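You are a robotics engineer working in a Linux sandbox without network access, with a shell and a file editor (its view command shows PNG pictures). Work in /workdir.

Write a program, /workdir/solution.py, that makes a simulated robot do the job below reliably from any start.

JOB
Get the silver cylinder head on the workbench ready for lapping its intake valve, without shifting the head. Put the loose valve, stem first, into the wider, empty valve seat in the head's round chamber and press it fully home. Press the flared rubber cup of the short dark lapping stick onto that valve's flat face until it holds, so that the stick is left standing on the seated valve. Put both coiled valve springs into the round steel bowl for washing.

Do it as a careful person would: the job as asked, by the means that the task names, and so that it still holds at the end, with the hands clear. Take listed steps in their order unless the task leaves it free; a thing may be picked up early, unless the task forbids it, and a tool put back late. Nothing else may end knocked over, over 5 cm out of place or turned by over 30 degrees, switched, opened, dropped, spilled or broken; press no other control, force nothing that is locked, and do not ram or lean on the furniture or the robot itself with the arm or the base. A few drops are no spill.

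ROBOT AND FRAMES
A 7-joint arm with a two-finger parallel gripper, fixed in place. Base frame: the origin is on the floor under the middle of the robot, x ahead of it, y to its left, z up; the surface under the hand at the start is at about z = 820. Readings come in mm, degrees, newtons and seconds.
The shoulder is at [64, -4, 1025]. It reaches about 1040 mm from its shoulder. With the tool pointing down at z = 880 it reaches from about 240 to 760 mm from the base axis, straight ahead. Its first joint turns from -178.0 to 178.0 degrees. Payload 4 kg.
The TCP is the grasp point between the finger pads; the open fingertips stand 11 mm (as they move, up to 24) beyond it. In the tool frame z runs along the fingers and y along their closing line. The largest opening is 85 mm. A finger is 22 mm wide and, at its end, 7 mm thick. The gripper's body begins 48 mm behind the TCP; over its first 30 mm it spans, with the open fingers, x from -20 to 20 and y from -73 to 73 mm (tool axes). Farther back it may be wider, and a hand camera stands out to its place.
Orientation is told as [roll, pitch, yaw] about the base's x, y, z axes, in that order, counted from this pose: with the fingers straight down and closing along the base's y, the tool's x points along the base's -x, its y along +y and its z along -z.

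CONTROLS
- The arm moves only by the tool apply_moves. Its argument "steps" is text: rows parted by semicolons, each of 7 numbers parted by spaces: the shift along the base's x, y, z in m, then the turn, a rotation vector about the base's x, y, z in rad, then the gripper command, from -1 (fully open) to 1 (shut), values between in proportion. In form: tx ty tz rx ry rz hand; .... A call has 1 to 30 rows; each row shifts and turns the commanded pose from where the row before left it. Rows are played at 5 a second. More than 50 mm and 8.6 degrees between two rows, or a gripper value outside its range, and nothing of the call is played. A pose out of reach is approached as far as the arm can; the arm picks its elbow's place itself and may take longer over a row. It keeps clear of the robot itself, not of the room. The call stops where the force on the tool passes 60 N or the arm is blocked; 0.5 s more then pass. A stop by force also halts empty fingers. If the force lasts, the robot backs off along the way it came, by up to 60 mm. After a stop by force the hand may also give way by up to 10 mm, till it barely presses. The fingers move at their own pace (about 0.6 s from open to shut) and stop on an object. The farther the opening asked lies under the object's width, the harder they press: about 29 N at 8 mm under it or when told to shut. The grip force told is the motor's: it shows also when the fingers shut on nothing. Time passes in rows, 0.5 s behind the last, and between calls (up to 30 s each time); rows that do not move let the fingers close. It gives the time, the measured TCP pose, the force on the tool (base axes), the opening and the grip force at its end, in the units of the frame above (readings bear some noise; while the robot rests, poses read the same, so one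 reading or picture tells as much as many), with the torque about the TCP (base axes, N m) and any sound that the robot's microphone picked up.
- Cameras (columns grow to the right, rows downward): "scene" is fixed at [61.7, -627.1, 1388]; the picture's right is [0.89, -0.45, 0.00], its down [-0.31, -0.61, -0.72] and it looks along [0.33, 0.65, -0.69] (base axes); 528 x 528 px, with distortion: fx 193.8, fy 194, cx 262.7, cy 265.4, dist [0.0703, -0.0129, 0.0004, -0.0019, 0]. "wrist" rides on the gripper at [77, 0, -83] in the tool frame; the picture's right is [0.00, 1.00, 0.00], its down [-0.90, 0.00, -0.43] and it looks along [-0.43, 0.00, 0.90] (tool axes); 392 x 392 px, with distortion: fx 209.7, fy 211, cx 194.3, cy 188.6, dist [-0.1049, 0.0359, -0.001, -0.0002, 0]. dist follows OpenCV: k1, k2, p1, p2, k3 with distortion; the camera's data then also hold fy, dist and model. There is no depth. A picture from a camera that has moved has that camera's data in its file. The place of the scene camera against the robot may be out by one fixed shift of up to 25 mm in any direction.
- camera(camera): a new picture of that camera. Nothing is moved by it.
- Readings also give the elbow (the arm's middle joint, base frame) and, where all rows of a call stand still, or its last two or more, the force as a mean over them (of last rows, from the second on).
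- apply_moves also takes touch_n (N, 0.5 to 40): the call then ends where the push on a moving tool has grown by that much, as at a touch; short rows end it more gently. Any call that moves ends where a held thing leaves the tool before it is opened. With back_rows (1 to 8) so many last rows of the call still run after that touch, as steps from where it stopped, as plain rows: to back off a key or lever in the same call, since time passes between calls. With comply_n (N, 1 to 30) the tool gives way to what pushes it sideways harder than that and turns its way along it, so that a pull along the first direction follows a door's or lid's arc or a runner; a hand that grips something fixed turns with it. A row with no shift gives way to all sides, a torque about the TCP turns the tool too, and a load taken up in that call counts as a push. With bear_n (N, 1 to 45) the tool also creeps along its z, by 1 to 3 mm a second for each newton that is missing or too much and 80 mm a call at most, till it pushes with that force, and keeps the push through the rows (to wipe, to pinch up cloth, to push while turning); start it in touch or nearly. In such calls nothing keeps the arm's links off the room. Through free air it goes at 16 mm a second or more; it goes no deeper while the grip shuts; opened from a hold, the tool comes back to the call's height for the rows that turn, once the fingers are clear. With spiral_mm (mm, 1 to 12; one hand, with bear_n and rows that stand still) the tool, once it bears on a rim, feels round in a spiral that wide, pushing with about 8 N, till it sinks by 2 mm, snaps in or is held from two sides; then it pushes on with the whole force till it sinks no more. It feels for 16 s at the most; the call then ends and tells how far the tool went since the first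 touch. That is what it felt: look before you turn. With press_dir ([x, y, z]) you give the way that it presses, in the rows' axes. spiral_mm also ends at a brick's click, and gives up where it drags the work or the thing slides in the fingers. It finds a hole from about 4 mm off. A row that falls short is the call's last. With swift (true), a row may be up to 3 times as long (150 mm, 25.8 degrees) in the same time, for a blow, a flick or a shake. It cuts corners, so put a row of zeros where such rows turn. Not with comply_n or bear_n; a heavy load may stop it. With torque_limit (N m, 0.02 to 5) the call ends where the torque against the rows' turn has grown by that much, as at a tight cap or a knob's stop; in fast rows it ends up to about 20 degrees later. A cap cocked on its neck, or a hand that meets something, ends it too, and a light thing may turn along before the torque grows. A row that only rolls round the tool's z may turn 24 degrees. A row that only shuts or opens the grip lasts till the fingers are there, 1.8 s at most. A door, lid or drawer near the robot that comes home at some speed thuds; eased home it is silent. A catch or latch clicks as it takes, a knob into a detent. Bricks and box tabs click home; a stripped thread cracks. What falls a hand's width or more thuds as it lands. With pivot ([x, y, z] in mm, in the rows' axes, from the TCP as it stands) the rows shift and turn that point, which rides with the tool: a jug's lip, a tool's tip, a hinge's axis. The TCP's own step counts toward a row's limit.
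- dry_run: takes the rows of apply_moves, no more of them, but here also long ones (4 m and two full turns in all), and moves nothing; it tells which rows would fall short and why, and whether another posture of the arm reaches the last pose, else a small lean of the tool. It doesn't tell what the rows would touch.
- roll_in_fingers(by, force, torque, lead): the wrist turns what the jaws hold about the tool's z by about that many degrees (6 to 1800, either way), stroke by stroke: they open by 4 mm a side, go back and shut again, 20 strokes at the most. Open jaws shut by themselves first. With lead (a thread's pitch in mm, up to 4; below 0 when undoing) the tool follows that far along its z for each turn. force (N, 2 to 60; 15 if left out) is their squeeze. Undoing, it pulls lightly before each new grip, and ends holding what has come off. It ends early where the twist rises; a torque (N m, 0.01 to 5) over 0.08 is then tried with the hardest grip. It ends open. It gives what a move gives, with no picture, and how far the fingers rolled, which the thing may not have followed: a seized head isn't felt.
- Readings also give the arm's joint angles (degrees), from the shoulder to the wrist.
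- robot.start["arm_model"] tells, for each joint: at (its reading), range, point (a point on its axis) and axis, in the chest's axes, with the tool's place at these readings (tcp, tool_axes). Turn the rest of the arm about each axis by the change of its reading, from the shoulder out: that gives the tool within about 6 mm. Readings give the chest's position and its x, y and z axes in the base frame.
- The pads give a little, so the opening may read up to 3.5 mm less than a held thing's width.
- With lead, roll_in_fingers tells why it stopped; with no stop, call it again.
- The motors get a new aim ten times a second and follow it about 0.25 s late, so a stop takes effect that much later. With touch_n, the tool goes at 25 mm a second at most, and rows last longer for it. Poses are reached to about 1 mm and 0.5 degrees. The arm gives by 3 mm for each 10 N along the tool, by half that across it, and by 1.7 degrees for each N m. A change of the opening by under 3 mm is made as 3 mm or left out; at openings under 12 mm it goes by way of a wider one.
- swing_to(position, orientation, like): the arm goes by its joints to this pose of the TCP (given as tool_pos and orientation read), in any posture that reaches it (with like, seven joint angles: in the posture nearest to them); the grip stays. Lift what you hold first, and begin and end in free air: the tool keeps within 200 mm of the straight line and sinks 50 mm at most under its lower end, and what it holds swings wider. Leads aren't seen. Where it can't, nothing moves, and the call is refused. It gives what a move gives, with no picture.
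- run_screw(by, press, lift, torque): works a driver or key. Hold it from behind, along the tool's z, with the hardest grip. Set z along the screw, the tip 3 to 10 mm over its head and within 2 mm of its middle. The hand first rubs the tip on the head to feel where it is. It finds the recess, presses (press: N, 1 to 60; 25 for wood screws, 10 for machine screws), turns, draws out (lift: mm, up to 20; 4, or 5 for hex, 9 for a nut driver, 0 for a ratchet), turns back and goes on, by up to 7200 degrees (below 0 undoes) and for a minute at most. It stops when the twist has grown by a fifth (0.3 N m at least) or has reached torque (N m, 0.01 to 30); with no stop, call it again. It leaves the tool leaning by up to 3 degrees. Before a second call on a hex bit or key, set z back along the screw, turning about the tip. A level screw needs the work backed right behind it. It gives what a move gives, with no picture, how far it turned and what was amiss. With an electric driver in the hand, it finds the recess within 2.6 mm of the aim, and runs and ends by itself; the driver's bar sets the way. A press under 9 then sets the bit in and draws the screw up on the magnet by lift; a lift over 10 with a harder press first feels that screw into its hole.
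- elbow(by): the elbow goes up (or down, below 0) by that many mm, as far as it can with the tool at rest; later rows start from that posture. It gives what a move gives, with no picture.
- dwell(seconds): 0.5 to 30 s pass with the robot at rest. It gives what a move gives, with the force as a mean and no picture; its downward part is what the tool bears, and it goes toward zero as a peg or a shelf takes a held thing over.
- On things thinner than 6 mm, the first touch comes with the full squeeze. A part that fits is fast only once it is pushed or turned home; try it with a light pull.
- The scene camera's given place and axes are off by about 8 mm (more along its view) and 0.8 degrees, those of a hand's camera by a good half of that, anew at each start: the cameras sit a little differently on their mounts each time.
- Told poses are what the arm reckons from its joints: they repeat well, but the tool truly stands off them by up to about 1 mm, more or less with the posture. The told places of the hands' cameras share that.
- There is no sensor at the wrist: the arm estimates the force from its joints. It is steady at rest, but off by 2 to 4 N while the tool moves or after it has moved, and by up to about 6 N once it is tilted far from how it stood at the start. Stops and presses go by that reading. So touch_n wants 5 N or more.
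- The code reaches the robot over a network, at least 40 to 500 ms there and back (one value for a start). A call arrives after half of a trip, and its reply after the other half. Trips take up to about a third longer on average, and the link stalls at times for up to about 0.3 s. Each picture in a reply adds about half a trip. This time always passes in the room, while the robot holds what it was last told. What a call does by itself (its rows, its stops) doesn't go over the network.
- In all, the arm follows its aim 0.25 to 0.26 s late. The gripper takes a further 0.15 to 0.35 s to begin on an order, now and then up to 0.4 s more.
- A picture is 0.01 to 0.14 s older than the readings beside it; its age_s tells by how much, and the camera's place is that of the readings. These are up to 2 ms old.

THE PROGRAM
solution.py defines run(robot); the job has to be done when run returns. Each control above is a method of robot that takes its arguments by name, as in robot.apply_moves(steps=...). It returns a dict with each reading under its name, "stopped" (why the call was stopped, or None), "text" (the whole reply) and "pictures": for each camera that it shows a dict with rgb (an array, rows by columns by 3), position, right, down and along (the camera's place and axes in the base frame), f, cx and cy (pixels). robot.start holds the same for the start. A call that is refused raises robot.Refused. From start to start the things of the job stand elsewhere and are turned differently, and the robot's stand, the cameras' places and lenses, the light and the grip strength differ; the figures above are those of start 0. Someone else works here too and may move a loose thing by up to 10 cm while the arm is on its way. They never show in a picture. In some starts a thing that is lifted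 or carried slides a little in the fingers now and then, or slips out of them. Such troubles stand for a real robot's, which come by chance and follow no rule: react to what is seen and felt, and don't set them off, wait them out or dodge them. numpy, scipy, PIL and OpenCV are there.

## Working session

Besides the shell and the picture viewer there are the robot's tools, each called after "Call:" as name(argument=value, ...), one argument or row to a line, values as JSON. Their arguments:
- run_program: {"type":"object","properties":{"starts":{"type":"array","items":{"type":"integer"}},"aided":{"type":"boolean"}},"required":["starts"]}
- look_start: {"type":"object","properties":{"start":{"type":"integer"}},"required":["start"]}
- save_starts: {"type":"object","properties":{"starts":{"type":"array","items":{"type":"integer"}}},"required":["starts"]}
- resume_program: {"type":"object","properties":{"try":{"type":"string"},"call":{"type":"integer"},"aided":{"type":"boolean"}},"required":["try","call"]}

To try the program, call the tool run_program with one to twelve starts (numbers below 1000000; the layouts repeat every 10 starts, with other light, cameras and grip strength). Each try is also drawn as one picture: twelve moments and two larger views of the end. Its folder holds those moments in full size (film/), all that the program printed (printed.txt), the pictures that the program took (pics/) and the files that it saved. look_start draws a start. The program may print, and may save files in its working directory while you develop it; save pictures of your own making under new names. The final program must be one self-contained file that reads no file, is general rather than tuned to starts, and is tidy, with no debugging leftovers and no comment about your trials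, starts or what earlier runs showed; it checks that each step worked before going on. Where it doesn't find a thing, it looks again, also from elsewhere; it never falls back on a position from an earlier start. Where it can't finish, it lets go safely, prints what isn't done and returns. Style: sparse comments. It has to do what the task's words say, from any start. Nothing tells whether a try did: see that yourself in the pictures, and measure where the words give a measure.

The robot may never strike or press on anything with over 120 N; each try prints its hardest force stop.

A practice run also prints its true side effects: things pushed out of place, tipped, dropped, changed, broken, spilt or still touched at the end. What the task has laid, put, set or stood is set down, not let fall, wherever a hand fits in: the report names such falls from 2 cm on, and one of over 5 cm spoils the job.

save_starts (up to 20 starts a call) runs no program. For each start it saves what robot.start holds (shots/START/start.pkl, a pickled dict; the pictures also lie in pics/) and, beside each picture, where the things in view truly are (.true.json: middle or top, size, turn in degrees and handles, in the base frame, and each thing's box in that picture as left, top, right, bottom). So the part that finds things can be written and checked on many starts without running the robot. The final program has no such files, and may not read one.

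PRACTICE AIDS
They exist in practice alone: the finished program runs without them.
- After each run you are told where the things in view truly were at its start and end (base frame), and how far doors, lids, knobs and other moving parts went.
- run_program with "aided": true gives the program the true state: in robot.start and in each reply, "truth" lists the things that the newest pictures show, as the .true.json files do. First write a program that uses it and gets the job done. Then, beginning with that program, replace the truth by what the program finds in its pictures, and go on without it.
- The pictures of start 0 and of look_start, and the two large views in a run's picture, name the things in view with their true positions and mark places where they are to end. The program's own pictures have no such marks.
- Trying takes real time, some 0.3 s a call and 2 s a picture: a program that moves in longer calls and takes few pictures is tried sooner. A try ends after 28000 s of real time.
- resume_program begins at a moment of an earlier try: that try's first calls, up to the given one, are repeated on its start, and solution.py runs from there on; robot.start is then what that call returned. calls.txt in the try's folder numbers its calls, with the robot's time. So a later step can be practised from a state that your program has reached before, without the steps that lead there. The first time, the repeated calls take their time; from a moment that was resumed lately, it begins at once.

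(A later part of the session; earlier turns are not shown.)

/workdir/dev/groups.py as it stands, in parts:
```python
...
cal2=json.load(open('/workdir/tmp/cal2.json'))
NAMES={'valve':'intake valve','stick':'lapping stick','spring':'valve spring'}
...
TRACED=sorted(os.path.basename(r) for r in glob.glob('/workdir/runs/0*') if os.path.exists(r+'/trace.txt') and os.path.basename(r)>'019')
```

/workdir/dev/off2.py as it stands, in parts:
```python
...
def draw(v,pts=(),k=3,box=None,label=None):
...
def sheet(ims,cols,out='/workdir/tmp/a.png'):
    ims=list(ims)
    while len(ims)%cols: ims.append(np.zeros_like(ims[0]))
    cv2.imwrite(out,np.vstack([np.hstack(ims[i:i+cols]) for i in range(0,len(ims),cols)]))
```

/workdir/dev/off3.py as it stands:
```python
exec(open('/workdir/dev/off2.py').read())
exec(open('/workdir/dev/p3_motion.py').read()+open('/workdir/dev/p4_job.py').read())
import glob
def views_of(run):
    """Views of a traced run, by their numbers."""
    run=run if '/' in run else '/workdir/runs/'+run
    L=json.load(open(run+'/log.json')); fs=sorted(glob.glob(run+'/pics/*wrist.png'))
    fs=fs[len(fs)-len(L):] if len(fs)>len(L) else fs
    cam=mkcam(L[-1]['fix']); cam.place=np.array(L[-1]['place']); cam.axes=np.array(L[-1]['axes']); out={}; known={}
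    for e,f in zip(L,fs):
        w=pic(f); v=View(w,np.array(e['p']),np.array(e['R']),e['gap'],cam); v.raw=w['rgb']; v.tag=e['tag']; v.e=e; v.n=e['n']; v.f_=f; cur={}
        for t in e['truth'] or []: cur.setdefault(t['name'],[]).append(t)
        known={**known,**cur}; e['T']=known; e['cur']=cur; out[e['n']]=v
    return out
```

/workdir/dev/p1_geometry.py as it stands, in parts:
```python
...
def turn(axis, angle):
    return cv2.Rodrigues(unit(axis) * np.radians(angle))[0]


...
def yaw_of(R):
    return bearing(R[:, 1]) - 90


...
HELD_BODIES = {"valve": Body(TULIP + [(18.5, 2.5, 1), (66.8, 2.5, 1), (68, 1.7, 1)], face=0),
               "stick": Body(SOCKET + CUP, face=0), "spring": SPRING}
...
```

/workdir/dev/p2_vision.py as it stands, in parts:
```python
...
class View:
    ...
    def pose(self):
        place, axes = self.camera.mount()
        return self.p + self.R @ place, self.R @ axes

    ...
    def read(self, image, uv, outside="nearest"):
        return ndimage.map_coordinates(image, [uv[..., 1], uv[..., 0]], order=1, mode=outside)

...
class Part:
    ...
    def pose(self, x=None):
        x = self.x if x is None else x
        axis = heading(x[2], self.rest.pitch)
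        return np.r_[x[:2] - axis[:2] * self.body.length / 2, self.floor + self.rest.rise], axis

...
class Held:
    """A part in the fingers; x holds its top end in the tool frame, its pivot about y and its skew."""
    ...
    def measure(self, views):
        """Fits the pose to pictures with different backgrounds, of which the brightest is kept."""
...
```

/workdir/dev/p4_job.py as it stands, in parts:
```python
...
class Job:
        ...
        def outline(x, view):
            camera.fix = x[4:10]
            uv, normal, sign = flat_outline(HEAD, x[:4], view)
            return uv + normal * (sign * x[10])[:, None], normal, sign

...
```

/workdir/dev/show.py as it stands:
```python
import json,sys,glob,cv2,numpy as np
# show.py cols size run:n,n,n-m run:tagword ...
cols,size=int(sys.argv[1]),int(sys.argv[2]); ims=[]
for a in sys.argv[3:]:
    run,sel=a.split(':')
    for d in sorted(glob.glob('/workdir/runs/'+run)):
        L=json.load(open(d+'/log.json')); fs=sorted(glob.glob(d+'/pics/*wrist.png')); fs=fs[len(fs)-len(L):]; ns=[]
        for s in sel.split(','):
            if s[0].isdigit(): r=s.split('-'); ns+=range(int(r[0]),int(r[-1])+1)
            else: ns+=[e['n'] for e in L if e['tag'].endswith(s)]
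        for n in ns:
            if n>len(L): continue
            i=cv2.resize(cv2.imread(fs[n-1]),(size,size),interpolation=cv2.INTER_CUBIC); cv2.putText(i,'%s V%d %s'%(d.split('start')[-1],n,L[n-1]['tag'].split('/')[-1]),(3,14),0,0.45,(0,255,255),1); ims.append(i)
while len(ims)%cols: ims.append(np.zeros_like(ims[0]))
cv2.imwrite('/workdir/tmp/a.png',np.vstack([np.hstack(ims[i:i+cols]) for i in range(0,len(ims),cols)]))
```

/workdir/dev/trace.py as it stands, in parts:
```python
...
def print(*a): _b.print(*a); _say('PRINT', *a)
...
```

```bash
cd /workdir; f() { grep -v "GROUP\|AGAIN\|refit_head\|= grip [1-9]\|seat_is_f\|candidates\|bowl" $1 | cut -c1-170; }; f runs/023_start74/trace.txt | sed -n '/valve True/,/stick False/p' | head -80
```

```text
 511.4 PRINT valve True
 511.4 fetch stick
 520.0  TRUE [<stick/S [ 703.4 -327.7  853.2    0. ] 0.79 err[0.4 0.3 0.2]>]
 520.0  grasp <stick/S [ 703.4 -327.7  853.2    0. ] 0.79 err[0.4 0.3 0.2]>
 529.3   fit [V58] <stick/S [ 703.1 -327.8  853.2    0. ] 0.34 err[0.1 0.2 0.2]>
 538.8    = feel [ 700.92 -326.66  890.99] R(153,-12.0) 8 5 -> False [ 700.1 -327.2  890.9] [-0.10, -0.90, 1.00]
 545.3    = grip 0 -> None 12.50 [ 700.9 -327.1  888.6] R(153,-12.2)
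 547.5   = grasp -> True
 553.3 LET FALL stick [ 681.9 -311.7  974.8]
 553.3 fetch stick
 619.9  TRUE [<stick/L2 [ 630.8 -286.1  827.7  -26.9] 0.30 err[-0.2 -0.1 -0.3]>]
 619.9  grasp <stick/L2 [ 630.8 -286.1  827.7  -26.9] 0.30 err[-0.2 -0.1 -0.3]>
 619.9  unwind
 628.1  grasp <stick/L2 [ 630.8 -286.1  827.7  -26.9] 0.30 err[-0.2 -0.1 -0.3]>
 634.3   fit [V69] <stick/L2 [ 631.1 -286.1  827.7  -27. ] 0.41 err[ 0.1 -0.1 -0.3]>
 640.8    = feel [ 613.28 -277.03  848.27] R(153,-0.0) 8 5 -> False [ 612.8 -276.2  847.6] [-0.70, 0.00, 0.20]
 647.6    = grip 0 -> None 12.00 [ 613.3 -277.7  844.7] R(153,-0.2)
 649.9   = grasp -> True
 649.9  put_aside
 653.2   set_down [ 580.39 -384.17  844.7 ] R(144,-0.2) 27.00
 655.5     = feel [ 580.39 -384.17  852.7 ] R(144,-0.2) 7 5 -> False [ 580.9 -384.2  853.1] [0.30, -1.50, 0.90]
 658.4     = feel [ 580.39 -384.17  841.7 ] R(144,-0.2) 5 1.20 -> False [ 579.4 -383.7  844.5] [-1.10, -1.50, 2.60]
 683.9  TRUE [<stick/L2 [ 594.5 -395.8  827.7  -36.4] 0.39 err[-0.5  0.2  0.7]>]
 683.9  grasp <stick/L2 [ 594.5 -395.8  827.7  -36.4] 0.39 err[-0.5  0.2  0.7]>
 691.3   fit [V74] <stick/L2 [ 595.5 -395.6  827.7  -36.4] 0.56 err[0.5 0.4 0.7]>
 699.3    = feel [ 570.87 -377.45  850.68] R(144,-27.0) 8 5 -> False [ 570.7 -377.3  850.4] [-0.90, -1.30, 0.40]
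 702.8    = grip 0 -> None 12.00 [ 570.8 -377.7  848.1] R(144,-27.1)
 705.1   = grasp -> True
 710.7 LET FALL stick [ 570.6 -377.5  907.9]
 710.7 stand_stick
 710.7  fetch stick
 777.8   TRUE [<stick/L2 [ 605.3 -403.8  827.7  -36.9] 0.41 err[-0.7  0.2 -0.3]>]
 777.8   grasp <stick/L2 [ 605.3 -403.8  827.7  -36.9] 0.41 err[-0.7  0.2 -0.3]>
 784.8    fit [V85] <stick/L2 [ 605.9 -403.8  827.7  -36.7] 0.51 err[-0.1  0.2 -0.3]>
 791.3     = feel [ 581.38 -385.49  850.68] R(143,-27.0) 8 5 -> False [ 581.3 -385.5  850.2] [0.60, -1.10, 1.00]
 796.6     = grip 0 -> None 12.00 [ 581.9 -385.5  847.5] R(143,-27.1)
 798.8    = grasp -> True
 798.8  line_up [ -0.58 -13.13  -8.5 ]
 811.6    = measure [V86, V87, V88] -> True [-11.93   0.33  19.41  63.26  -0.28] err [ 2.67  1.85 -0.3 ] tilt 1 2.68
 811.6   = line_up -> [[ 505.58 -208.04  965.83], R(39,63.3)]
 822.6   = feel [ 505.58 -208.04  959.83] R(39,63.3) 8 2 -> True [ 505.5 -207.7  964.8] [0.50, 1.00, 2.00]
 824.7   = press 12 -> None [ 505.1 -207.9  964.5] [-1.80, 0.00, 11.90]
 832.6   = feel [ 505.58 -208.04  959.83] R(39,63.3) 8 2 -> True [ 505.3 -208.3  965. ] [1.50, -0.30, 0.90]
 834.6   = press 18 -> None [ 505.  -208.6  964.6] [-1.10, -1.20, 17.80]
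 842.6   = feel [ 505.58 -208.04  959.83] R(39,63.3) 8 2 -> True [ 505.9 -208.2  964.9] [2.00, -0.20, 1.10]
 844.7   = press 25 -> None [ 505.4 -208.6  960.8] [-0.10, 1.30, 21.10]
 844.7 PRINT stand_stick: the cup does not take hold
 844.7 put_aside
 853.6  set_down [ 570.51 -376.64  849.01] R(144,-29.3) 27.00
 855.6    = feel [ 570.51 -376.64  857.01] R(144,-29.3) 7 5 -> False [ 570.6 -376.6  856.6] [0.00, -1.70, 1.20]
 858.3    = feel [ 570.51 -376.64  846.01] R(144,-29.3) 5 1.20 -> False [ 570.8 -376.6  847.1] [-0.50, -0.10, 2.70]
 862.5 stand_stick
 862.5  fetch stick
 883.0   TRUE [<stick/L2 [ 592.7 -392.4  827.7  -38.6] 0.38 err[-0.3  0.6  0.7]>]
 883.0   grasp <stick/L2 [ 592.7 -392.4  827.7  -38.6] 0.38 err[-0.3  0.6  0.7]>
 889.8    fit [V93] <stick/L2 [ 592.6 -392.5  827.7  -36.7] 0.62 err[-0.4  0.5  0.7]>
 896.3     = feel [ 568.05 -374.22  850.68] R(143,-27.0) 8 5 -> False [ 568.5 -374.2  849.6] [-0.50, -0.70, 0.10]
 903.2     = grip 0 -> None 12.00 [ 567.9 -375.   847.1] R(143,-27.0)
 905.5    = grasp -> True
 905.5  line_up [ -0.58 -13.13  -8.5 ]
 918.1    = measure [V94, V95, V96] -> True [-10.89   0.33  18.9   61.92  -0.26] err [ 2.24  1.84 -0.56] tilt 1 3.58
 918.1   = line_up -> [[ 505.88 -207.72  967.04], R(39,61.9)]
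 928.7   = feel [ 505.88 -207.72  961.04] R(39,61.9) 8 2 -> False [ 506.1 -207.8  966.1] [-0.90, 0.80, 8.70]
 930.8   = press 12 -> None [ 506.  -208.1  966. ] [-0.70, 0.90, 11.20]
 938.7   = feel [ 505.88 -207.72  961.04] R(39,61.9) 8 2 -> True [ 505.6 -207.3  966.4] [1.00, -0.80, 0.60]
 940.8   = press 18 -> None [ 505.6 -208.   965.8] [-1.50, 0.50, 18.10]
 947.4   = feel [ 505.88 -207.72  961.04] R(39,61.9) 8 2 -> True [ 505.7 -207.7  966.2] [2.70, 0.70, 1.40]
 949.6   = press 25 -> None [ 505.9 -207.6  962.9] [-0.50, 1.40, 22.00]
 949.6 PRINT stand_stick: the cup does not take hold
 949.6 put_aside
 958.3  set_down [ 569.59 -375.91  848.06] R(144,-30.7) 27.00
 960.5    = feel [ 569.59 -375.91  856.06] R(144,-30.7) 7 5 -> False [ 570.6 -375.4  855.5] [0.40, -0.90, 0.30]
 963.2    = feel [ 569.59 -375.91  845.06] R(144,-30.7) 5 1.20 -> False [ 569.9 -376.6  847.2] [-1.10, -0.50, 3.50]
 967.3 PRINT stick False
```

```bash
cd /workdir; python3 dev/show.py 6 320 023_start74:line_up 023_start70:line_up 023_start79:line_up
```

```text
(no output)
```

View /workdir/tmp/a.png

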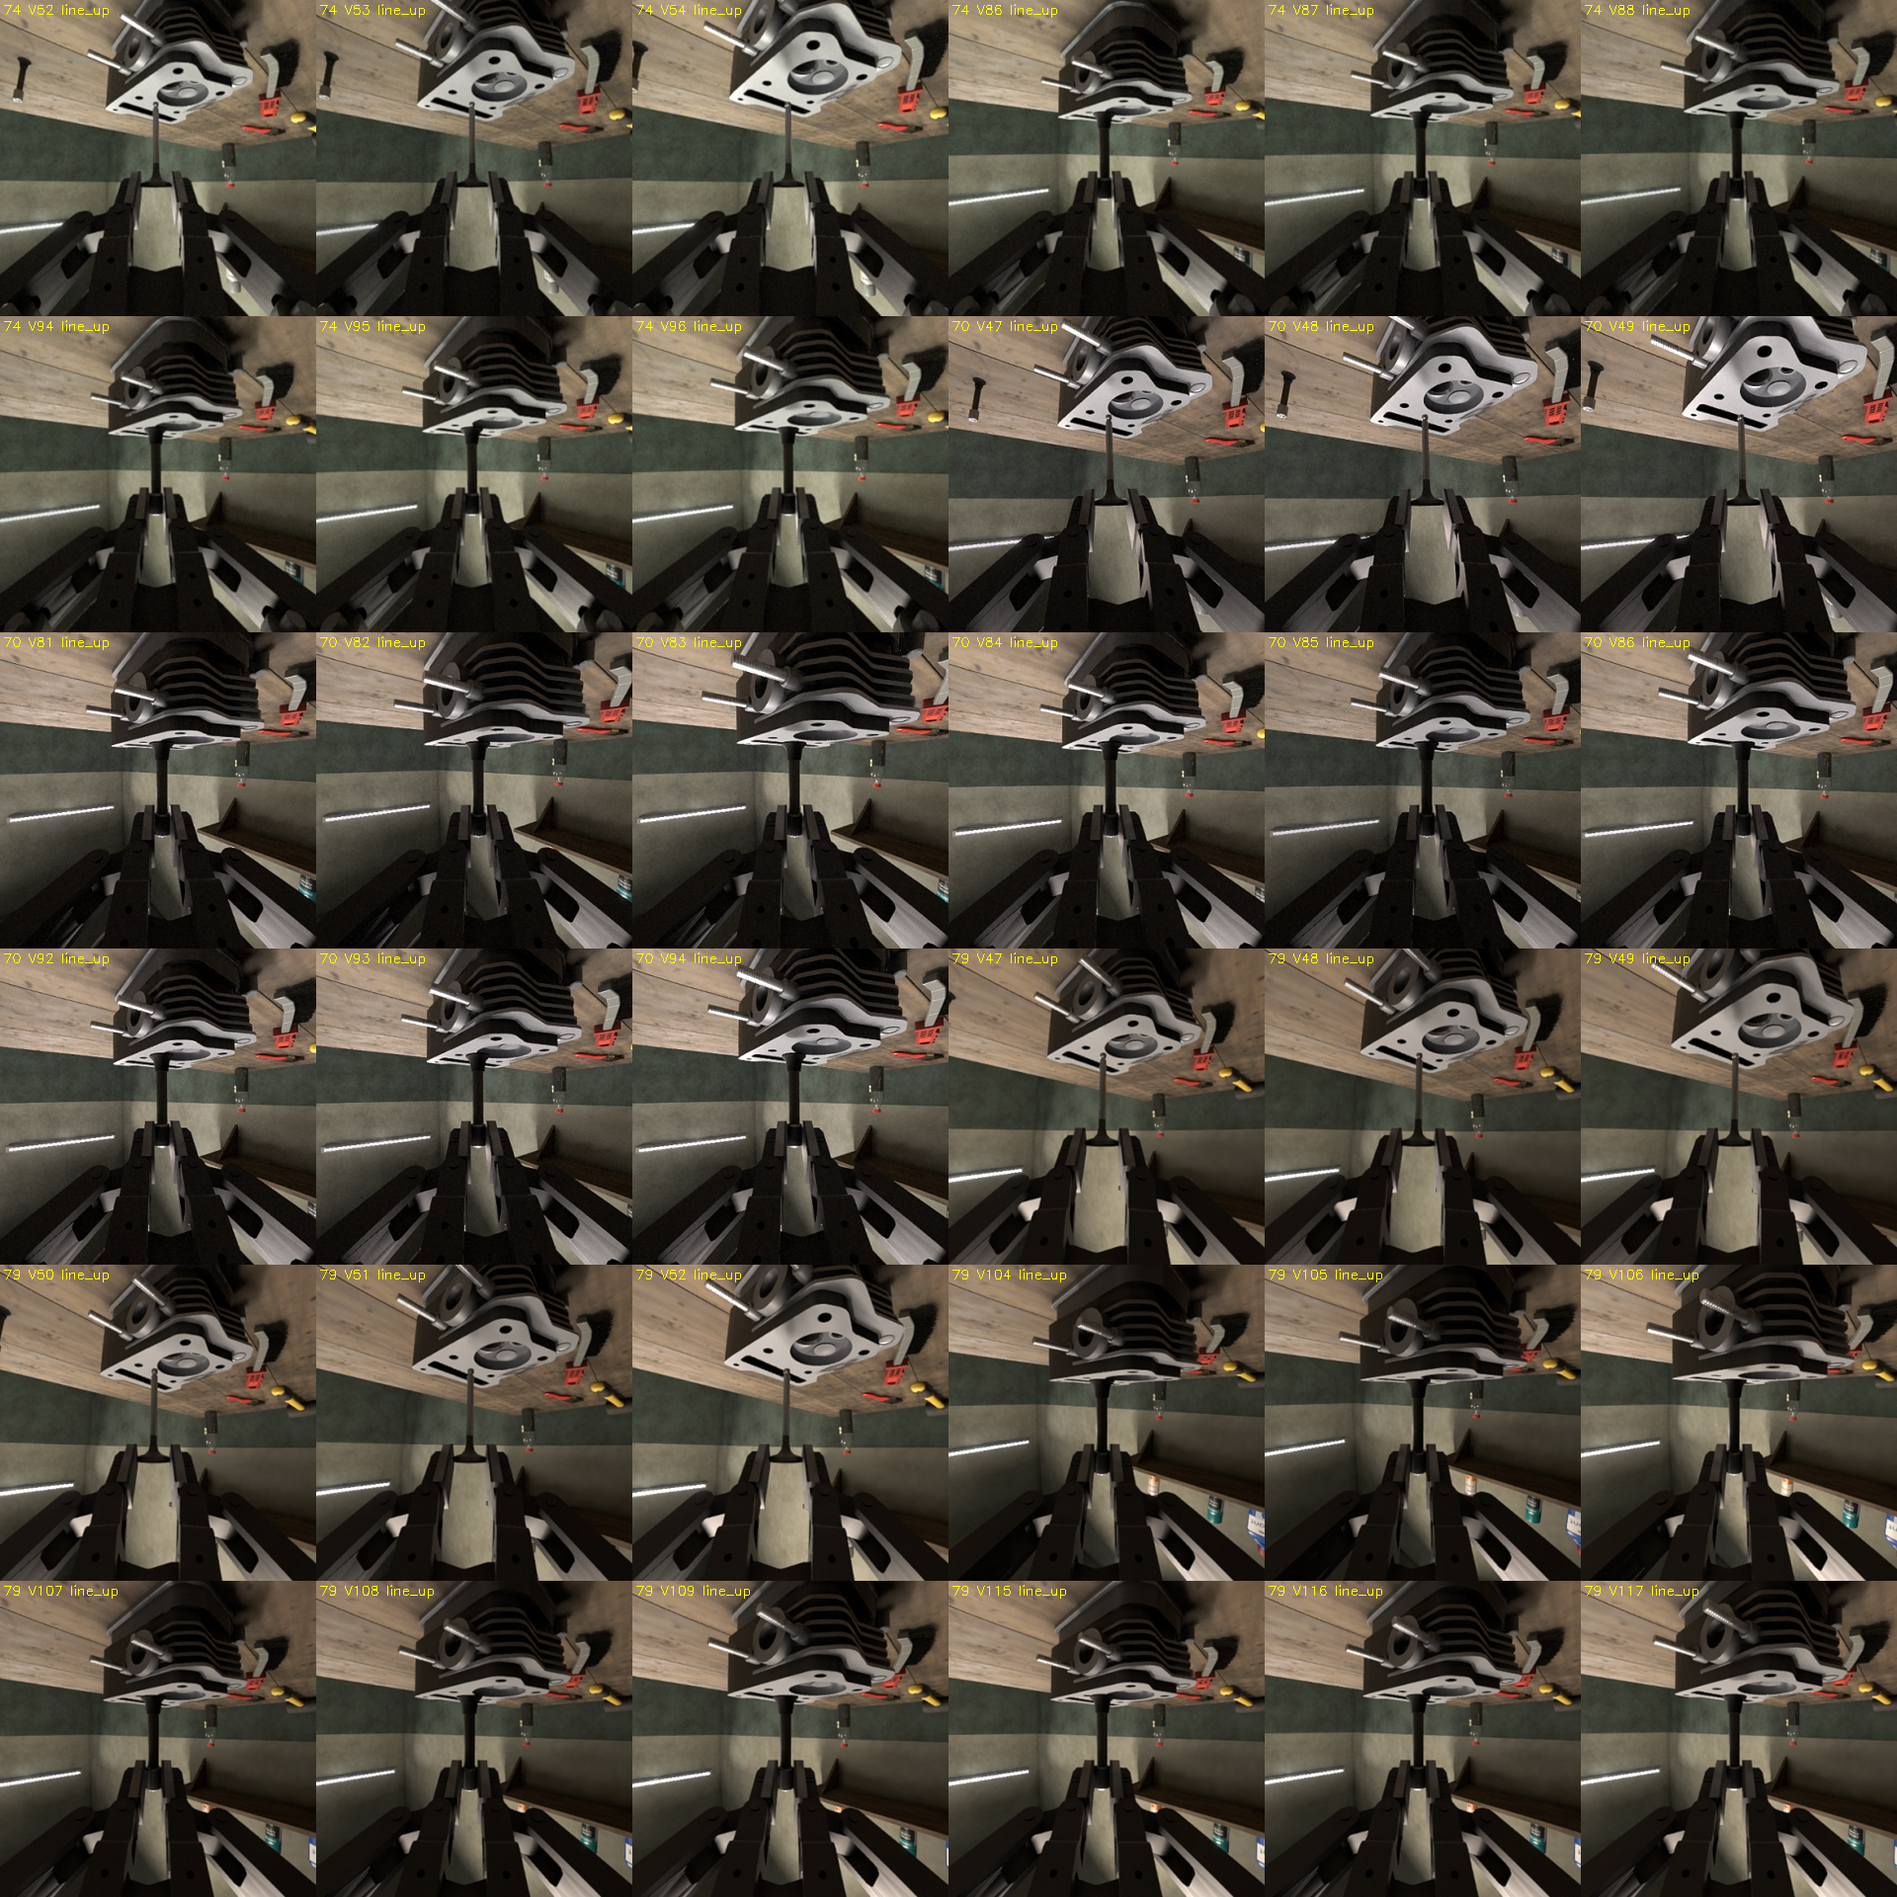

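```bash
cd /workdir; grep -h "measure\|snap\|PRINT" runs/023_start{70,71,75,79}/trace.txt | cut -c1-150; f() { grep -v "GROUP\|AGAIN\|refit_head\|= grip [1-9]\|seat_is_f\|candidates\|bowl" $1 | cut -c1-150; }; f runs/023_start71/trace.txt | sed -n '/seat_valve/,$p' | head -70
```

```text
 187.0   !! [578.40, -376.00, 894.10] [3.70, 0.30, 0.70] 0.00 [mean force: [3.16, 0.81, 1.23], stopped in row 7: the held thing left the tool; the com
 187.0 PRINT drop: the valve slipped out of the fingers
 330.5    !! [620.70, -396.60, 894.60] [1.70, -0.10, 0.70] 0.00 [mean force: [1.31, 0.62, 1.28], stopped in row 7: the held thing left the tool; the c
 330.5 PRINT seat_valve: the valve slipped out of the fingers
 390.0    = measure [V47, V48, V49] -> True [-0.58 -0.33 18.26 54.65 -0.44] err [ 1.32 -0.1   0.33] tilt 1 0.61
 464.4 PRINT valve True
 772.6    = measure [V81, V82, V83] -> True [-12.03   0.04  18.25  65.24   0.11] err [ 2.55  0.88 -0.11] tilt 1 5.26
 781.9    = measure [V84, V85, V86] -> True [-12.17   0.03  18.49  66.12   0.08] err [ 2.72  1.9  -0.11] tilt 5 1.24
 811.0 PRINT stand_stick: the cup does not take hold
 884.8    = measure [V92, V93, V94] -> True [-9.38 -0.12 19.46 66.05 -0.01] err [0.58 0.2  0.3 ] tilt 0 0.45
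 893.8   !! [505.40, -256.00, 967.30] [2.60, 0.50, 2.20] 12.00 [heard: snap, stopped in row 10: the force on the tool changed by as much as was asked;
 916.0 PRINT stick True
1330.5 PRINT drop: the spring could not be gripped
1522.2 PRINT GAVE UP (picture limit)
1522.2 PRINT cpu 86 pics 171
 324.9    = measure [V43, V44, V45] -> True [-1.5  -0.06 18.89 48.1   0.83] err [0.06 5.26 0.67] tilt 1 6.73
 333.1    = measure [V46, V47, V48] -> True [-1.67 -0.09 19.02 47.8   0.89] err [0.2  4.76 0.04] tilt 6 0.32
 439.6    = measure [V49, V50, V51] -> True [-2.95 -0.05 22.35 49.17  0.34] err [-0.44  6.38 -0.67] tilt 4 1.67
 541.7    = measure [V52, V53, V54] -> True [-3.66 -0.05 23.38 49.41  0.32] err [-0.23  6.95 -0.67] tilt 2 0.11
 650.4    = measure [V55, V56, V57] -> True [-5.92  0.02 26.98 51.28  0.35] err [-0.42  9.85 -1.12] tilt 1 2.09
 749.1 PRINT seat_valve: the stem does not find the valve guide
 817.8    = measure [V64, V65, V66] -> True [-1.57  0.03 18.88 48.18  0.56] err [-0.02  4.55  0.56] tilt 1 6.15
 825.8    = measure [V67, V68, V69] -> True [-1.82 -0.01 19.13 47.72  0.62] err [-0.39  4.86  0.21] tilt 6 0.48
 938.7    = measure [V70, V71, V72] -> True [-3.31  0.04 21.48 48.43  0.54] err [ 0.39  6.77 -0.33] tilt 5 1.16
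1050.3    = measure [V73, V74, V75] -> True [-4.92  0.04 23.88 49.07  0.61] err [-0.28  8.01 -0.94] tilt 2 0.58
1156.8    = measure [V76, V77, V78] -> True [-4.38 -0.   22.8  45.7   0.69] err [ 0.06  7.29 -0.37] tilt 1 3.62
1266.6 PRINT seat_valve: the stem does not find the valve guide
1281.9 PRINT valve False
1888.4 PRINT stand_stick: the stick could not be gripped
2281.2 PRINT stand_stick: the stick could not be gripped
2281.2 PRINT stick False
2338.8 PRINT GAVE UP (picture limit)
2338.8 PRINT cpu 263 pics 171
 358.2    = measure [V47, V48, V49] -> True [-1.68  0.01 18.89 54.49  0.89] err [ 0.66  0.29 -0.43] tilt 1 0.60
 426.4 PRINT valve True
 707.8 PRINT stand_stick: no clear way there
 781.9    = measure [V86, V87, V88] -> True [-11.95   0.15  20.5   65.05  -0.48] err [2.27 1.43 0.19] tilt 1 0.80
 812.4 PRINT stand_stick: the cup does not take hold
 829.2 PRINT stick False
1148.2 PRINT spring True
1148.2 PRINT cpu 64 pics 126
 315.4    = measure [V47, V48, V49] -> True [-1.33  0.08 18.28 54.95  0.28] err [-0.19  0.68 -0.23] tilt 1 0.60
 405.6    = measure [V50, V51, V52] -> True [-1.64  0.05 18.69 56.18  0.22] err [-0.1   1.45 -0.18] tilt 1 1.59
 464.6 PRINT valve True
 913.8    = measure [V104, V105, V106] -> True [-12.05   0.28  19.54  65.46  -0.38] err [ 0.13  4.84 -0.32] tilt 0 4.88
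 920.0    = measure [V107, V108, V109] -> True [-11.92   0.37  19.29  64.94  -0.57] err [ 0.16  4.7  -1.01] tilt 5 0.22
 944.8 PRINT stand_stick: the cup does not take hold
1004.9    = measure [V115, V116, V117] -> True [-11.59   0.41  20.38  65.63  -0.46] err [ 0.03  2.84 -1.  ] tilt 1 0.43
1014.9   !! [542.40, 246.50, 965.10] [-0.40, 1.40, 0.60] 12.10 [heard: snap, stopped in row 11: the force on the tool changed by as much as was asked;
1033.6 PRINT stick True
1319.5 PRINT spring True
1319.5 PRINT cpu 107 pics 157
 234.7 seat_valve
 239.1  fetch valve
 296.1   TRUE [<valve/L-8 [820.3 260.5 827.8  27.5] 0.69 err[ 0.3  0.5 -0.2]>]
 296.1   grasp <valve/L-8 [820.3 260.5 827.8  27.5] 0.69 err[ 0.3  0.5 -0.2]>
 303.1    fit [V42] <valve/L-8 [820.3 260.5 827.8  27.3] 0.46 err[ 0.3  0.5 -0.2]>
 308.9     = feel [783.68 241.65 851.89] R(-153,-27.0) 8 5 -> False [783.8 241.4 852.4] [0.80, 0.40, 1.80]
 312.4     = grip 0 -> None 24.40 [783.6 241.6 849.2] R(-152,-27.0)
 314.6    = grasp -> True
 314.6  line_up [ -0.58 -13.13 -32.  ]
 324.9    = measure [V43, V44, V45] -> True [-1.5  -0.06 18.89 48.1   0.83] err [0.06 5.26 0.67] tilt 1 6.73
 333.1    = measure [V46, V47, V48] -> True [-1.67 -0.09 19.02 47.8   0.89] err [0.2  4.76 0.04] tilt 6 0.32
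 333.1   = line_up -> [[541.98 253.44 957.76], R(91,47.8)]
 333.1  find_guide [541.98 253.44 957.76] R(91,47.8)
 356.8    = sink 32 -> True [541.9 253.7 961.3] [-0.30, 0.30, 0.60]
 364.4    = sink 10 -> False [542.2 253.7 957.5] [1.50, 1.10, 3.90]
 373.2    = sink 10 -> False [542.1 251.8 957.6] [0.50, 0.30, 5.20]
 382.0    = sink 10 -> False [541.8 253.9 958.3] [0.60, 1.20, 6.40]
 389.8    = sink 10 -> False [541.7 253.3 958.3] [0.60, 1.10, 5.90]
 398.6    = sink 10 -> False [542.5 254.5 958.3] [0.30, 0.50, 6.00]
 406.1    = sink 10 -> False [542.3 252.9 958.1] [-1.20, 0.30, 5.20]
 413.8    = sink 10 -> False [542.7 255.1 958.5] [1.50, 0.90, 4.40]
 421.4    = sink 10 -> False [541.6 255.1 958.2] [-1.30, 2.10, 7.00]
 429.1    = sink 10 -> False [542.4 253.4 958.2] [1.30, 0.30, 5.60]
 430.4   = find_guide -> False
 432.8  line_up [ -0.58 -13.13 -32.  ]
 439.6    = measure [V49, V50, V51] -> True [-2.95 -0.05 22.35 49.17  0.34] err [-0.44  6.38 -0.67] tilt 4 1.67
 439.6   = line_up -> [[542.25 249.82 958.63], R(91,49.2)]
 439.6  find_guide [542.25 249.82 958.63] R(91,49.2)
 465.3    = sink 32 -> True [542.2 250.3 962.5] [1.20, 1.70, 2.10]
 472.7    = sink 10 -> False [543.1 249.1 958. ] [-0.80, 0.90, 5.60]
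 480.2    = sink 10 -> False [542.5 250.2 957.9] [-0.30, 1.60, 5.90]
 487.7    = sink 10 -> False [541.4 249.1 957.9] [0.00, 1.50, 4.80]
 493.8    = sink 10 -> False [542.3 251.1 957.9] [0.30, 1.50, 6.20]
 502.6    = sink 10 -> False [542.4 250.  958. ] [0.80, 0.90, 4.60]
 510.1    = sink 10 -> False [541.5 250.1 958. ] [1.20, 1.40, 5.70]
 516.2    = sink 10 -> False [542.  248.2 957.8] [1.30, 0.90, 5.20]
 525.1    = sink 10 -> False [543.  250.1 958. ] [-0.40, 0.60, 5.30]
 531.2    = sink 10 -> False [542.2 251.3 957.9] [0.30, 0.50, 5.10]
 532.6   = find_guide -> False
 535.0  line_up [ -0.58 -13.13 -32.  ]
 541.7    = measure [V52, V53, V54] -> True [-3.66 -0.05 23.38 49.41  0.32] err [-0.23  6.95 -0.67] tilt 2 0.11
 541.7   = line_up -> [[542.15 248.56 958.83], R(91,49.4)]
 541.7  find_guide [542.15 248.56 958.83] R(91,49.4)
 564.6    = sink 32 -> True [542.5 248.5 963.3] [1.10, 1.80, 1.80]
 572.1    = sink 10 -> False [542.2 248.5 958.3] [-1.10, -0.10, 3.90]
 582.1    = sink 10 -> False [541.8 249.1 957.8] [0.80, 0.50, 7.50]
 590.9    = sink 10 -> False [542.  248.1 957.9] [1.60, 0.10, 3.60]
 597.0    = sink 10 -> False [542.5 249.6 958.1] [1.70, 1.80, 5.00]
 605.9    = sink 10 -> False [543.  246.9 957.8] [0.50, 0.40, 5.60]
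 613.4    = sink 10 -> False [541.8 247.3 958. ] [0.60, 0.80, 4.80]
 622.2    = sink 10 -> False [543.2 249.1 958. ] [1.00, 0.60, 3.90]
 631.0    = sink 10 -> False [541.4 249.2 957.9] [1.10, 1.20, 2.20]
 639.9    = sink 10 -> False [543.3 247.6 957.9] [0.70, 0.60, 4.60]
 641.2   = find_guide -> False
 643.6  line_up [ -0.58 -13.13 -32.  ]
 650.4    = measure [V55, V56, V57] -> True [-5.92  0.02 26.98 51.28  0.35] err [-0.42  9.85 -1.12] tilt 1 2.09
 650.4   = line_up -> [[542.36 243.97 958.28], R(91,51.3)]
 650.4  find_guide [542.36 243.97 958.28] R(91,51.3)
 676.0    = sink 32 -> True [542.5 244.2 961.9] [2.40, 1.20, 3.00]
 682.1    = sink 10 -> False [542.2 243.9 957.5] [1.10, -0.10, 4.50]
 691.0    = sink 10 -> False [542.7 244.5 957.4] [2.20, 0.40, 6.20]
 699.8    = sink 10 -> False [543.  243.  957.6] [0.90, 0.80, 5.70]
 708.6    = sink 10 -> False [541.5 244.9 957.3] [1.10, 1.50, 4.70]
 717.5    = sink 10 -> False [541.3 244.2 957.6] [0.40, 0.40, 5.80]
 723.9    = sink 10 -> False [543.  243.7 959.4] [0.60, 0.70, 4.20]
 732.7    = sink 10 -> False [540.9 242.5 959.3] [0.20, -0.20, 7.90]
 740.4    = sink 10 -> False [541.9 243.7 959.2] [-0.40, 0.50, 5.10]
 745.4    = sink 10 -> False [542.  242.5 959.6] [1.70, 1.60, 4.20]
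 746.7   = find_guide -> False
 749.1 PRINT seat_valve: the stem does not find the valve guide
```

```bash
cd /workdir; cat > dev/helds.py <<'E'
exec(open('/workdir/dev/groups.py').read())
def held_sets():
    out=[]
    for run in TRACED:
        Vs=views_of(run)
        if run in cal2: Vs[1].camera.fix=np.array(cal2[run]['fix'])
        L=[v for v in Vs.values() if v.tag.endswith('line_up')]
        for i in range(0,len(L)-2,3):
            vs=L[i:i+3]; e=vs[0].e; kind=e['held'][0]
            h=Held.__new__(Held); h.body=HELD_BODIES[kind]; h.x=np.array(e['held'][1:]); h.part=types.SimpleNamespace(kind=kind)
            cs=[v.R.T@(v.e['cur'][NAMES[kind]][0]['centre']-v.p) for v in vs if NAMES[kind] in v.e['cur']]
            first=not Vs[vs[0].n-1].tag.endswith('line_up')
            if cs: out.append(dict(run=run,n=vs[0].n,kind=kind,views=vs,held=h,x0=h.x.copy(),mid=np.mean(cs,0),first=first,tilt=np.mean([v.e['T'][NAMES[kind]][0]['tilt'] for v in vs]),head=np.array(e['head'])))
    return out
def mid_err(d,x):
    top,axis=d['held'].pose(x); return d['views'][0].R@(top+axis*d['held'].body.length/2-d['mid'])@turn(Z,yaw_of(d['views'][0].R))
E
cat > tmp/v6.py <<'E'
exec(open('/workdir/dev/helds.py').read())
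D=held_sets(); ims=[]
for d in D:
    h=d['held']; ok=h.measure(d['views'])
    print(d['run'],d['n'],d['kind'],'first' if d['first'] else '     ','prior',d['x0'].round(1),mid_err(d,d['x0']).round(1),'tilt %.0f'%d['tilt'],'| fit',h.x.round(1),mid_err(d,h.x).round(1),ok)
    if (d['run'][-2:],d['n']) in (('71',43),('71',64),('74',52),('79',47),('74',86),('79',104),('70',92),('55',35)):
        v=copy.copy(d['views'][0]); v.raw=np.clip(255*(np.max([u.raw for u in d['views']],0)/255.)**0.6,0,255).astype(np.uint8)
        o=lambda x:(lambda r:r[0][~np.isnan(r[2])])(h.outline(x,v))
        ims.append(draw(v,[(o(d['x0']),(0,255,0)),(o(h.x),(0,0,255))],k=7,box=((194,172),66),label=d['run'][-2:]+' %d'%d['n'])[:,330:594])
sheet(ims,8)
E
python3 tmp/v6.py
```

```text
021_start49 20 valve first prior [ 0.   0.  17.7 54.8  0.1] [ 0.1 -0.5  0.1] tilt 1 | fit [-0.  -0.  18.4 54.7  1.2] [ 0.7  0.1 -0.2] True
022_start51 14 valve first prior [-0.3 -0.  15.5 64.7 -0.1] [-0.6 -0.8  0.1] tilt 1 | fit [-0.5 -0.2 16.4 65.3  0.6] [-0.  -0.5 -0.1] True
022_start51 21 stick first prior [  2.    0.    2.6 -12.    0.6] [-0.3  0.4 -0.6] tilt 0 | fit [  2.5   0.    2.3 -12.9   0.1] [-0.2  0.1 -0.2] True
022_start52 14 valve first prior [-0.6  0.  16.5 64.6 -0.1] [-0.5  0.4  1. ] tilt 2 | fit [-0.8 -0.2 18.1 64.2 -0.3] [1.3 0.1 0.6] True
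022_start52 21 stick first prior [  2.2  -0.    1.9 -12.3  -0.2] [ 0.1 -0.7  1. ] tilt 0 | fit [  3.   -0.2   2.  -13.   -0.1] [-0.3 -0.9  1. ] True
022_start53 14 valve first prior [-0.7 -0.  16.3 64.7  0.4] [-0.  -0.  -0.1] tilt 1 | fit [-1.2 -0.  17.  64.   0.6] [1.2 0.1 0.1] True
022_start53 21 stick first prior [  3.6   0.    2.  -20.    0. ] [0.2 0.2 0.1] tilt 0 | fit [  4.1   0.1   3.  -20.8   0. ] [-0.1  0.3 -0.6] True
022_start54 14 valve first prior [-0.8  0.  16.2 64.5 -0.4] [ 0.8 -0.3  0.1] tilt 0 | fit [-1.3 -0.1 17.3 65.3 -0.2] [ 1.5 -0.3 -0. ] True
022_start54 21 stick first prior [  2.4  -0.    2.3 -12.2   0.1] [ 0.4 -0.5 -0.2] tilt 0 | fit [  3.2  -0.3   2.5 -13.1   0. ] [ 0.2 -0.9 -0.3] True
022_start55 35 valve first prior [-1.1 -0.  18.8 54.7 -0.4] [-4.  -0.4  0.3] tilt 5 | fit [-2.5  0.3 22.3 51.1 -0.4] [ 1.8 -0.1 -0.5] True
022_start55 42 stick first prior [  1.7   0.    2.3 -12.2  -0.3] [ 0.9  0.5 -0.3] tilt 1 | fit [  1.   -0.1   2.5 -11.6   0.3] [ 1.3  0.7 -0.6] True
022_start56 14 valve first prior [-1.   0.  16.4 64.6 -0. ] [-0.7 -0.4 -0.2] tilt 0 | fit [-1.3 -0.1 17.4 65.   0.5] [ 0.1 -0.2 -0.3] True
022_start56 21 stick first prior [  1.9  -0.    2.  -12.3  -0.1] [-0.2  0.3  0.4] tilt 0 | fit [  1.8  -0.2   1.7 -11.9   0.1] [-0.3  0.2  0.7] True
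022_start57 14 valve first prior [-0.3  0.  16.6 64.6  0.5] [ 0.8 -0.  -0.3] tilt 0 | fit [-0.7 -0.  17.1 64.6  1.2] [ 1.4  0.4 -0.1] True
022_start57 21 stick first prior [  1.7  -0.    2.9 -11.9  -0.1] [ 0.6 -0.1 -0.5] tilt 0 | fit [  2.2  -0.3   3.5 -12.7   0.3] [ 0.5 -0.2 -0.9] True
022_start58 14 valve first prior [-1.1 -0.  16.8 64.6 -0. ] [0.3 0.1 0.1] tilt 1 | fit [-1.2 -0.2 17.7 64.5  0.5] [ 1.2  0.2 -0.2] True
022_start58 21 stick first prior [  2.1  -0.    2.6 -12.1   0.1] [ 0.4 -0.4 -0.1] tilt 0 | fit [  1.3  -0.3   2.6 -11.6   0.3] [ 0.9 -0.5 -0.2] True
022_start59 17 valve first prior [-0.2  0.  16.3 64.6 -0. ] [ 0.2 -0.7 -0.9] tilt 1 | fit [-0.6  0.1 16.8 64.2  0.9] [ 1.  -0.  -0.7] True
022_start59 24 stick first prior [  1.5   0.    1.9 -11.8   0.3] [-0.2  0.7  1.8] tilt 0 | fit [  1.6  -0.4   2.3 -11.8   0.5] [-0.4  0.4  1.5] True
022_start60 14 valve first prior [ 0.  -0.  16.2 64.5  0.1] [ 0.5 -0.6 -0.2] tilt 1 | fit [-0.3 -0.  17.1 65.1  1.1] [ 1.1 -0.  -0.3] True
022_start60 21 stick first prior [  2.8  -0.    1.8 -12.   -0.3] [-0.  -0.2 -0.9] tilt 0 | fit [  3.6  -0.2   1.9 -12.9   0. ] [-0.4 -0.2 -0.8] True
022_start63 14 valve first prior [-0.4 -0.  17.4 64.7  0.3] [ 0.1 -0.1 -0.2] tilt 0 | fit [-0.4 -0.2 17.3 63.5  0.2] [ 0.7 -0.3 -0.1] True
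022_start63 24 stick first prior [  3.   -0.    2.7 -19.9   0. ] [ 0.2 -0.1 -0.3] tilt 0 | fit [  3.5   0.1   3.4 -20.8  -0.3] [-0.  -0.2 -0.7] True
023_start70 47 valve first prior [-0.7  0.  17.8 54.6 -0. ] [ 0.7 -0.   0.6] tilt 0 | fit [-0.6 -0.3 18.3 54.7 -0.4] [ 0.9 -0.6  0.3] True
023_start70 81 stick first prior [-12.8  -0.1  17.5  70.7   0.3] [-0.8 -0.6  0.4] tilt 1 | fit [-12.    0.   18.2  65.2   0.1] [ 2.8 -0.6 -0.4] True
023_start70 84 stick       prior [-12.    0.   18.2  65.2   0.1] [ 3.2 -0.1 -0.1] tilt 4 | fit [-12.2   0.   18.5  66.1   0.1] [ 3.  -0.2 -0. ] True
023_start70 92 stick first prior [-11.9   0.   18.5  65.7  -0.1] [ 0.6 -0.3  3. ] tilt 0 | fit [-9.4 -0.1 19.5 66.  -0. ] [ 0.2 -0.4  0.3] True
023_start71 43 valve first prior [-0.6 -0.  18.1 54.6  0.3] [-0.3 -0.2 -0.1] tilt 1 | fit [-0.6 -0.  18.1 54.6  0.3] [-0.3 -0.2 -0.1] False
023_start71 46 valve       prior [-1.5 -0.1 18.9 48.1  0.8] [ 4.6 -0.2  0. ] tilt 6 | fit [-1.5 -0.1 18.9 48.1  0.8] [ 4.6 -0.2  0. ] False
023_start71 49 valve       prior [-1.7 -0.1 19.  47.8  0.9] [4.  0.5 0.7] tilt 4 | fit [-1.7 -0.1 19.  47.8  0.9] [4.  0.5 0.7] False
023_start71 52 valve       prior [-3.  -0.1 22.3 49.2  0.3] [ 6.2  0.2 -0.6] tilt 2 | fit [-3.  -0.1 22.3 49.2  0.3] [ 6.2  0.2 -0.6] False
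023_start71 55 valve       prior [-3.7 -0.1 23.4 49.4  0.3] [ 6.7  0.1 -0.4] tilt 1 | fit [-3.7 -0.1 23.4 49.4  0.3] [ 6.7  0.1 -0.4] False
023_start71 64 valve first prior [-0.9  0.  17.8 54.3 -0.1] [-0.3 -0.4  0.5] tilt 1 | fit [-0.9  0.  17.8 54.3 -0.1] [-0.3 -0.4  0.5] False
023_start71 67 valve       prior [-1.6  0.  18.9 48.2  0.6] [4.3 0.3 0.4] tilt 6 | fit [-1.6  0.  18.9 48.2  0.6] [4.3 0.3 0.4] False
023_start71 70 valve       prior [-1.8 -0.  19.1 47.7  0.6] [ 4.2 -0.1  0.2] tilt 4 | fit [-1.8 -0.  19.1 47.7  0.6] [ 4.2 -0.1  0.2] False
023_start71 73 valve       prior [-3.3  0.  21.5 48.4  0.5] [ 5.7  0.  -0.3] tilt 2 | fit [-3.3  0.  21.5 48.4  0.5] [ 5.7  0.  -0.3] False
023_start71 76 valve       prior [-4.9  0.  23.9 49.1  0.6] [ 6.6  0.1 -0.6] tilt 1 | fit [-4.9  0.  23.9 49.1  0.6] [ 6.6  0.1 -0.6] False
023_start73 66 valve first prior [ 0.3 -0.  17.8 54.5  0.1] [-0.  -0.2 -0.3] tilt 0 | fit [-1.1  0.1 20.6 55.8  0.2] [ 2.3 -0.1 -0.7] True
023_start74 52 valve first prior [-0.6 -0.  17.3 54.8  0.1] [ 0.  -0.2 -0.2] tilt 0 | fit [-1.2 -0.  18.4 55.2  0.3] [ 1.1 -0.1 -0.4] True
023_start74 86 stick first prior [-12.2  -0.   17.6  65.5   0.2] [0.1 0.1 0.6] tilt 0 | fit [-11.9   0.3  19.4  63.3  -0.3] [ 2.8  0.3 -0.3] True
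023_start74 94 stick first prior [-11.9   0.1  17.3  65.6  -0.3] [-0.2 -0.3  0.8] tilt 0 | fit [-10.9   0.3  18.9  61.9  -0.3] [ 2.9  0.  -0.7] True
023_start75 47 valve first prior [-1.3  0.  17.9 54.2 -0. ] [ 0.  -0.9  0.1] tilt 1 | fit [-1.7  0.  18.9 54.5  0.9] [ 0.9 -0.3 -0.2] True
023_start75 86 stick first prior [-12.1   0.   18.4  65.8  -0. ] [ 0.6 -0.   0.7] tilt 1 | fit [-11.9   0.2  20.5  65.   -0.5] [ 2.9 -0.1 -0.3] True
023_start79 47 valve first prior [-0.8  0.  17.5 54.6 -0.1] [ 0.1 -0.2 -0.3] tilt 1 | fit [-1.3  0.1 18.3 55.   0.3] [ 0.9  0.2 -0.3] True
023_start79 50 valve       prior [-1.3  0.1 18.3 55.   0.3] [ 1.9  0.2 -0.2] tilt 1 | fit [-1.6  0.1 18.7 56.2  0.2] [ 1.7  0.1 -0.2] True
023_start79 104 stick first prior [-11.8  -0.   18.5  70.5   0.1] [ 1.  -0.1 -0.2] tilt 0 | fit [-12.    0.3  19.5  65.5  -0.4] [ 4.9 -0.1 -0.2] True
023_start79 107 stick       prior [-12.    0.3  19.5  65.5  -0.4] [ 4.6 -0.2 -0.9] tilt 5 | fit [-11.9   0.4  19.3  64.9  -0.6] [ 4.7 -0.2 -0.9] True
023_start79 115 stick first prior [-11.5   0.1  18.1  65.9  -0.3] [ 1.1 -0.   0.4] tilt 1 | fit [-11.6   0.4  20.4  65.6  -0.5] [ 3.4  0.2 -0.4] True
```

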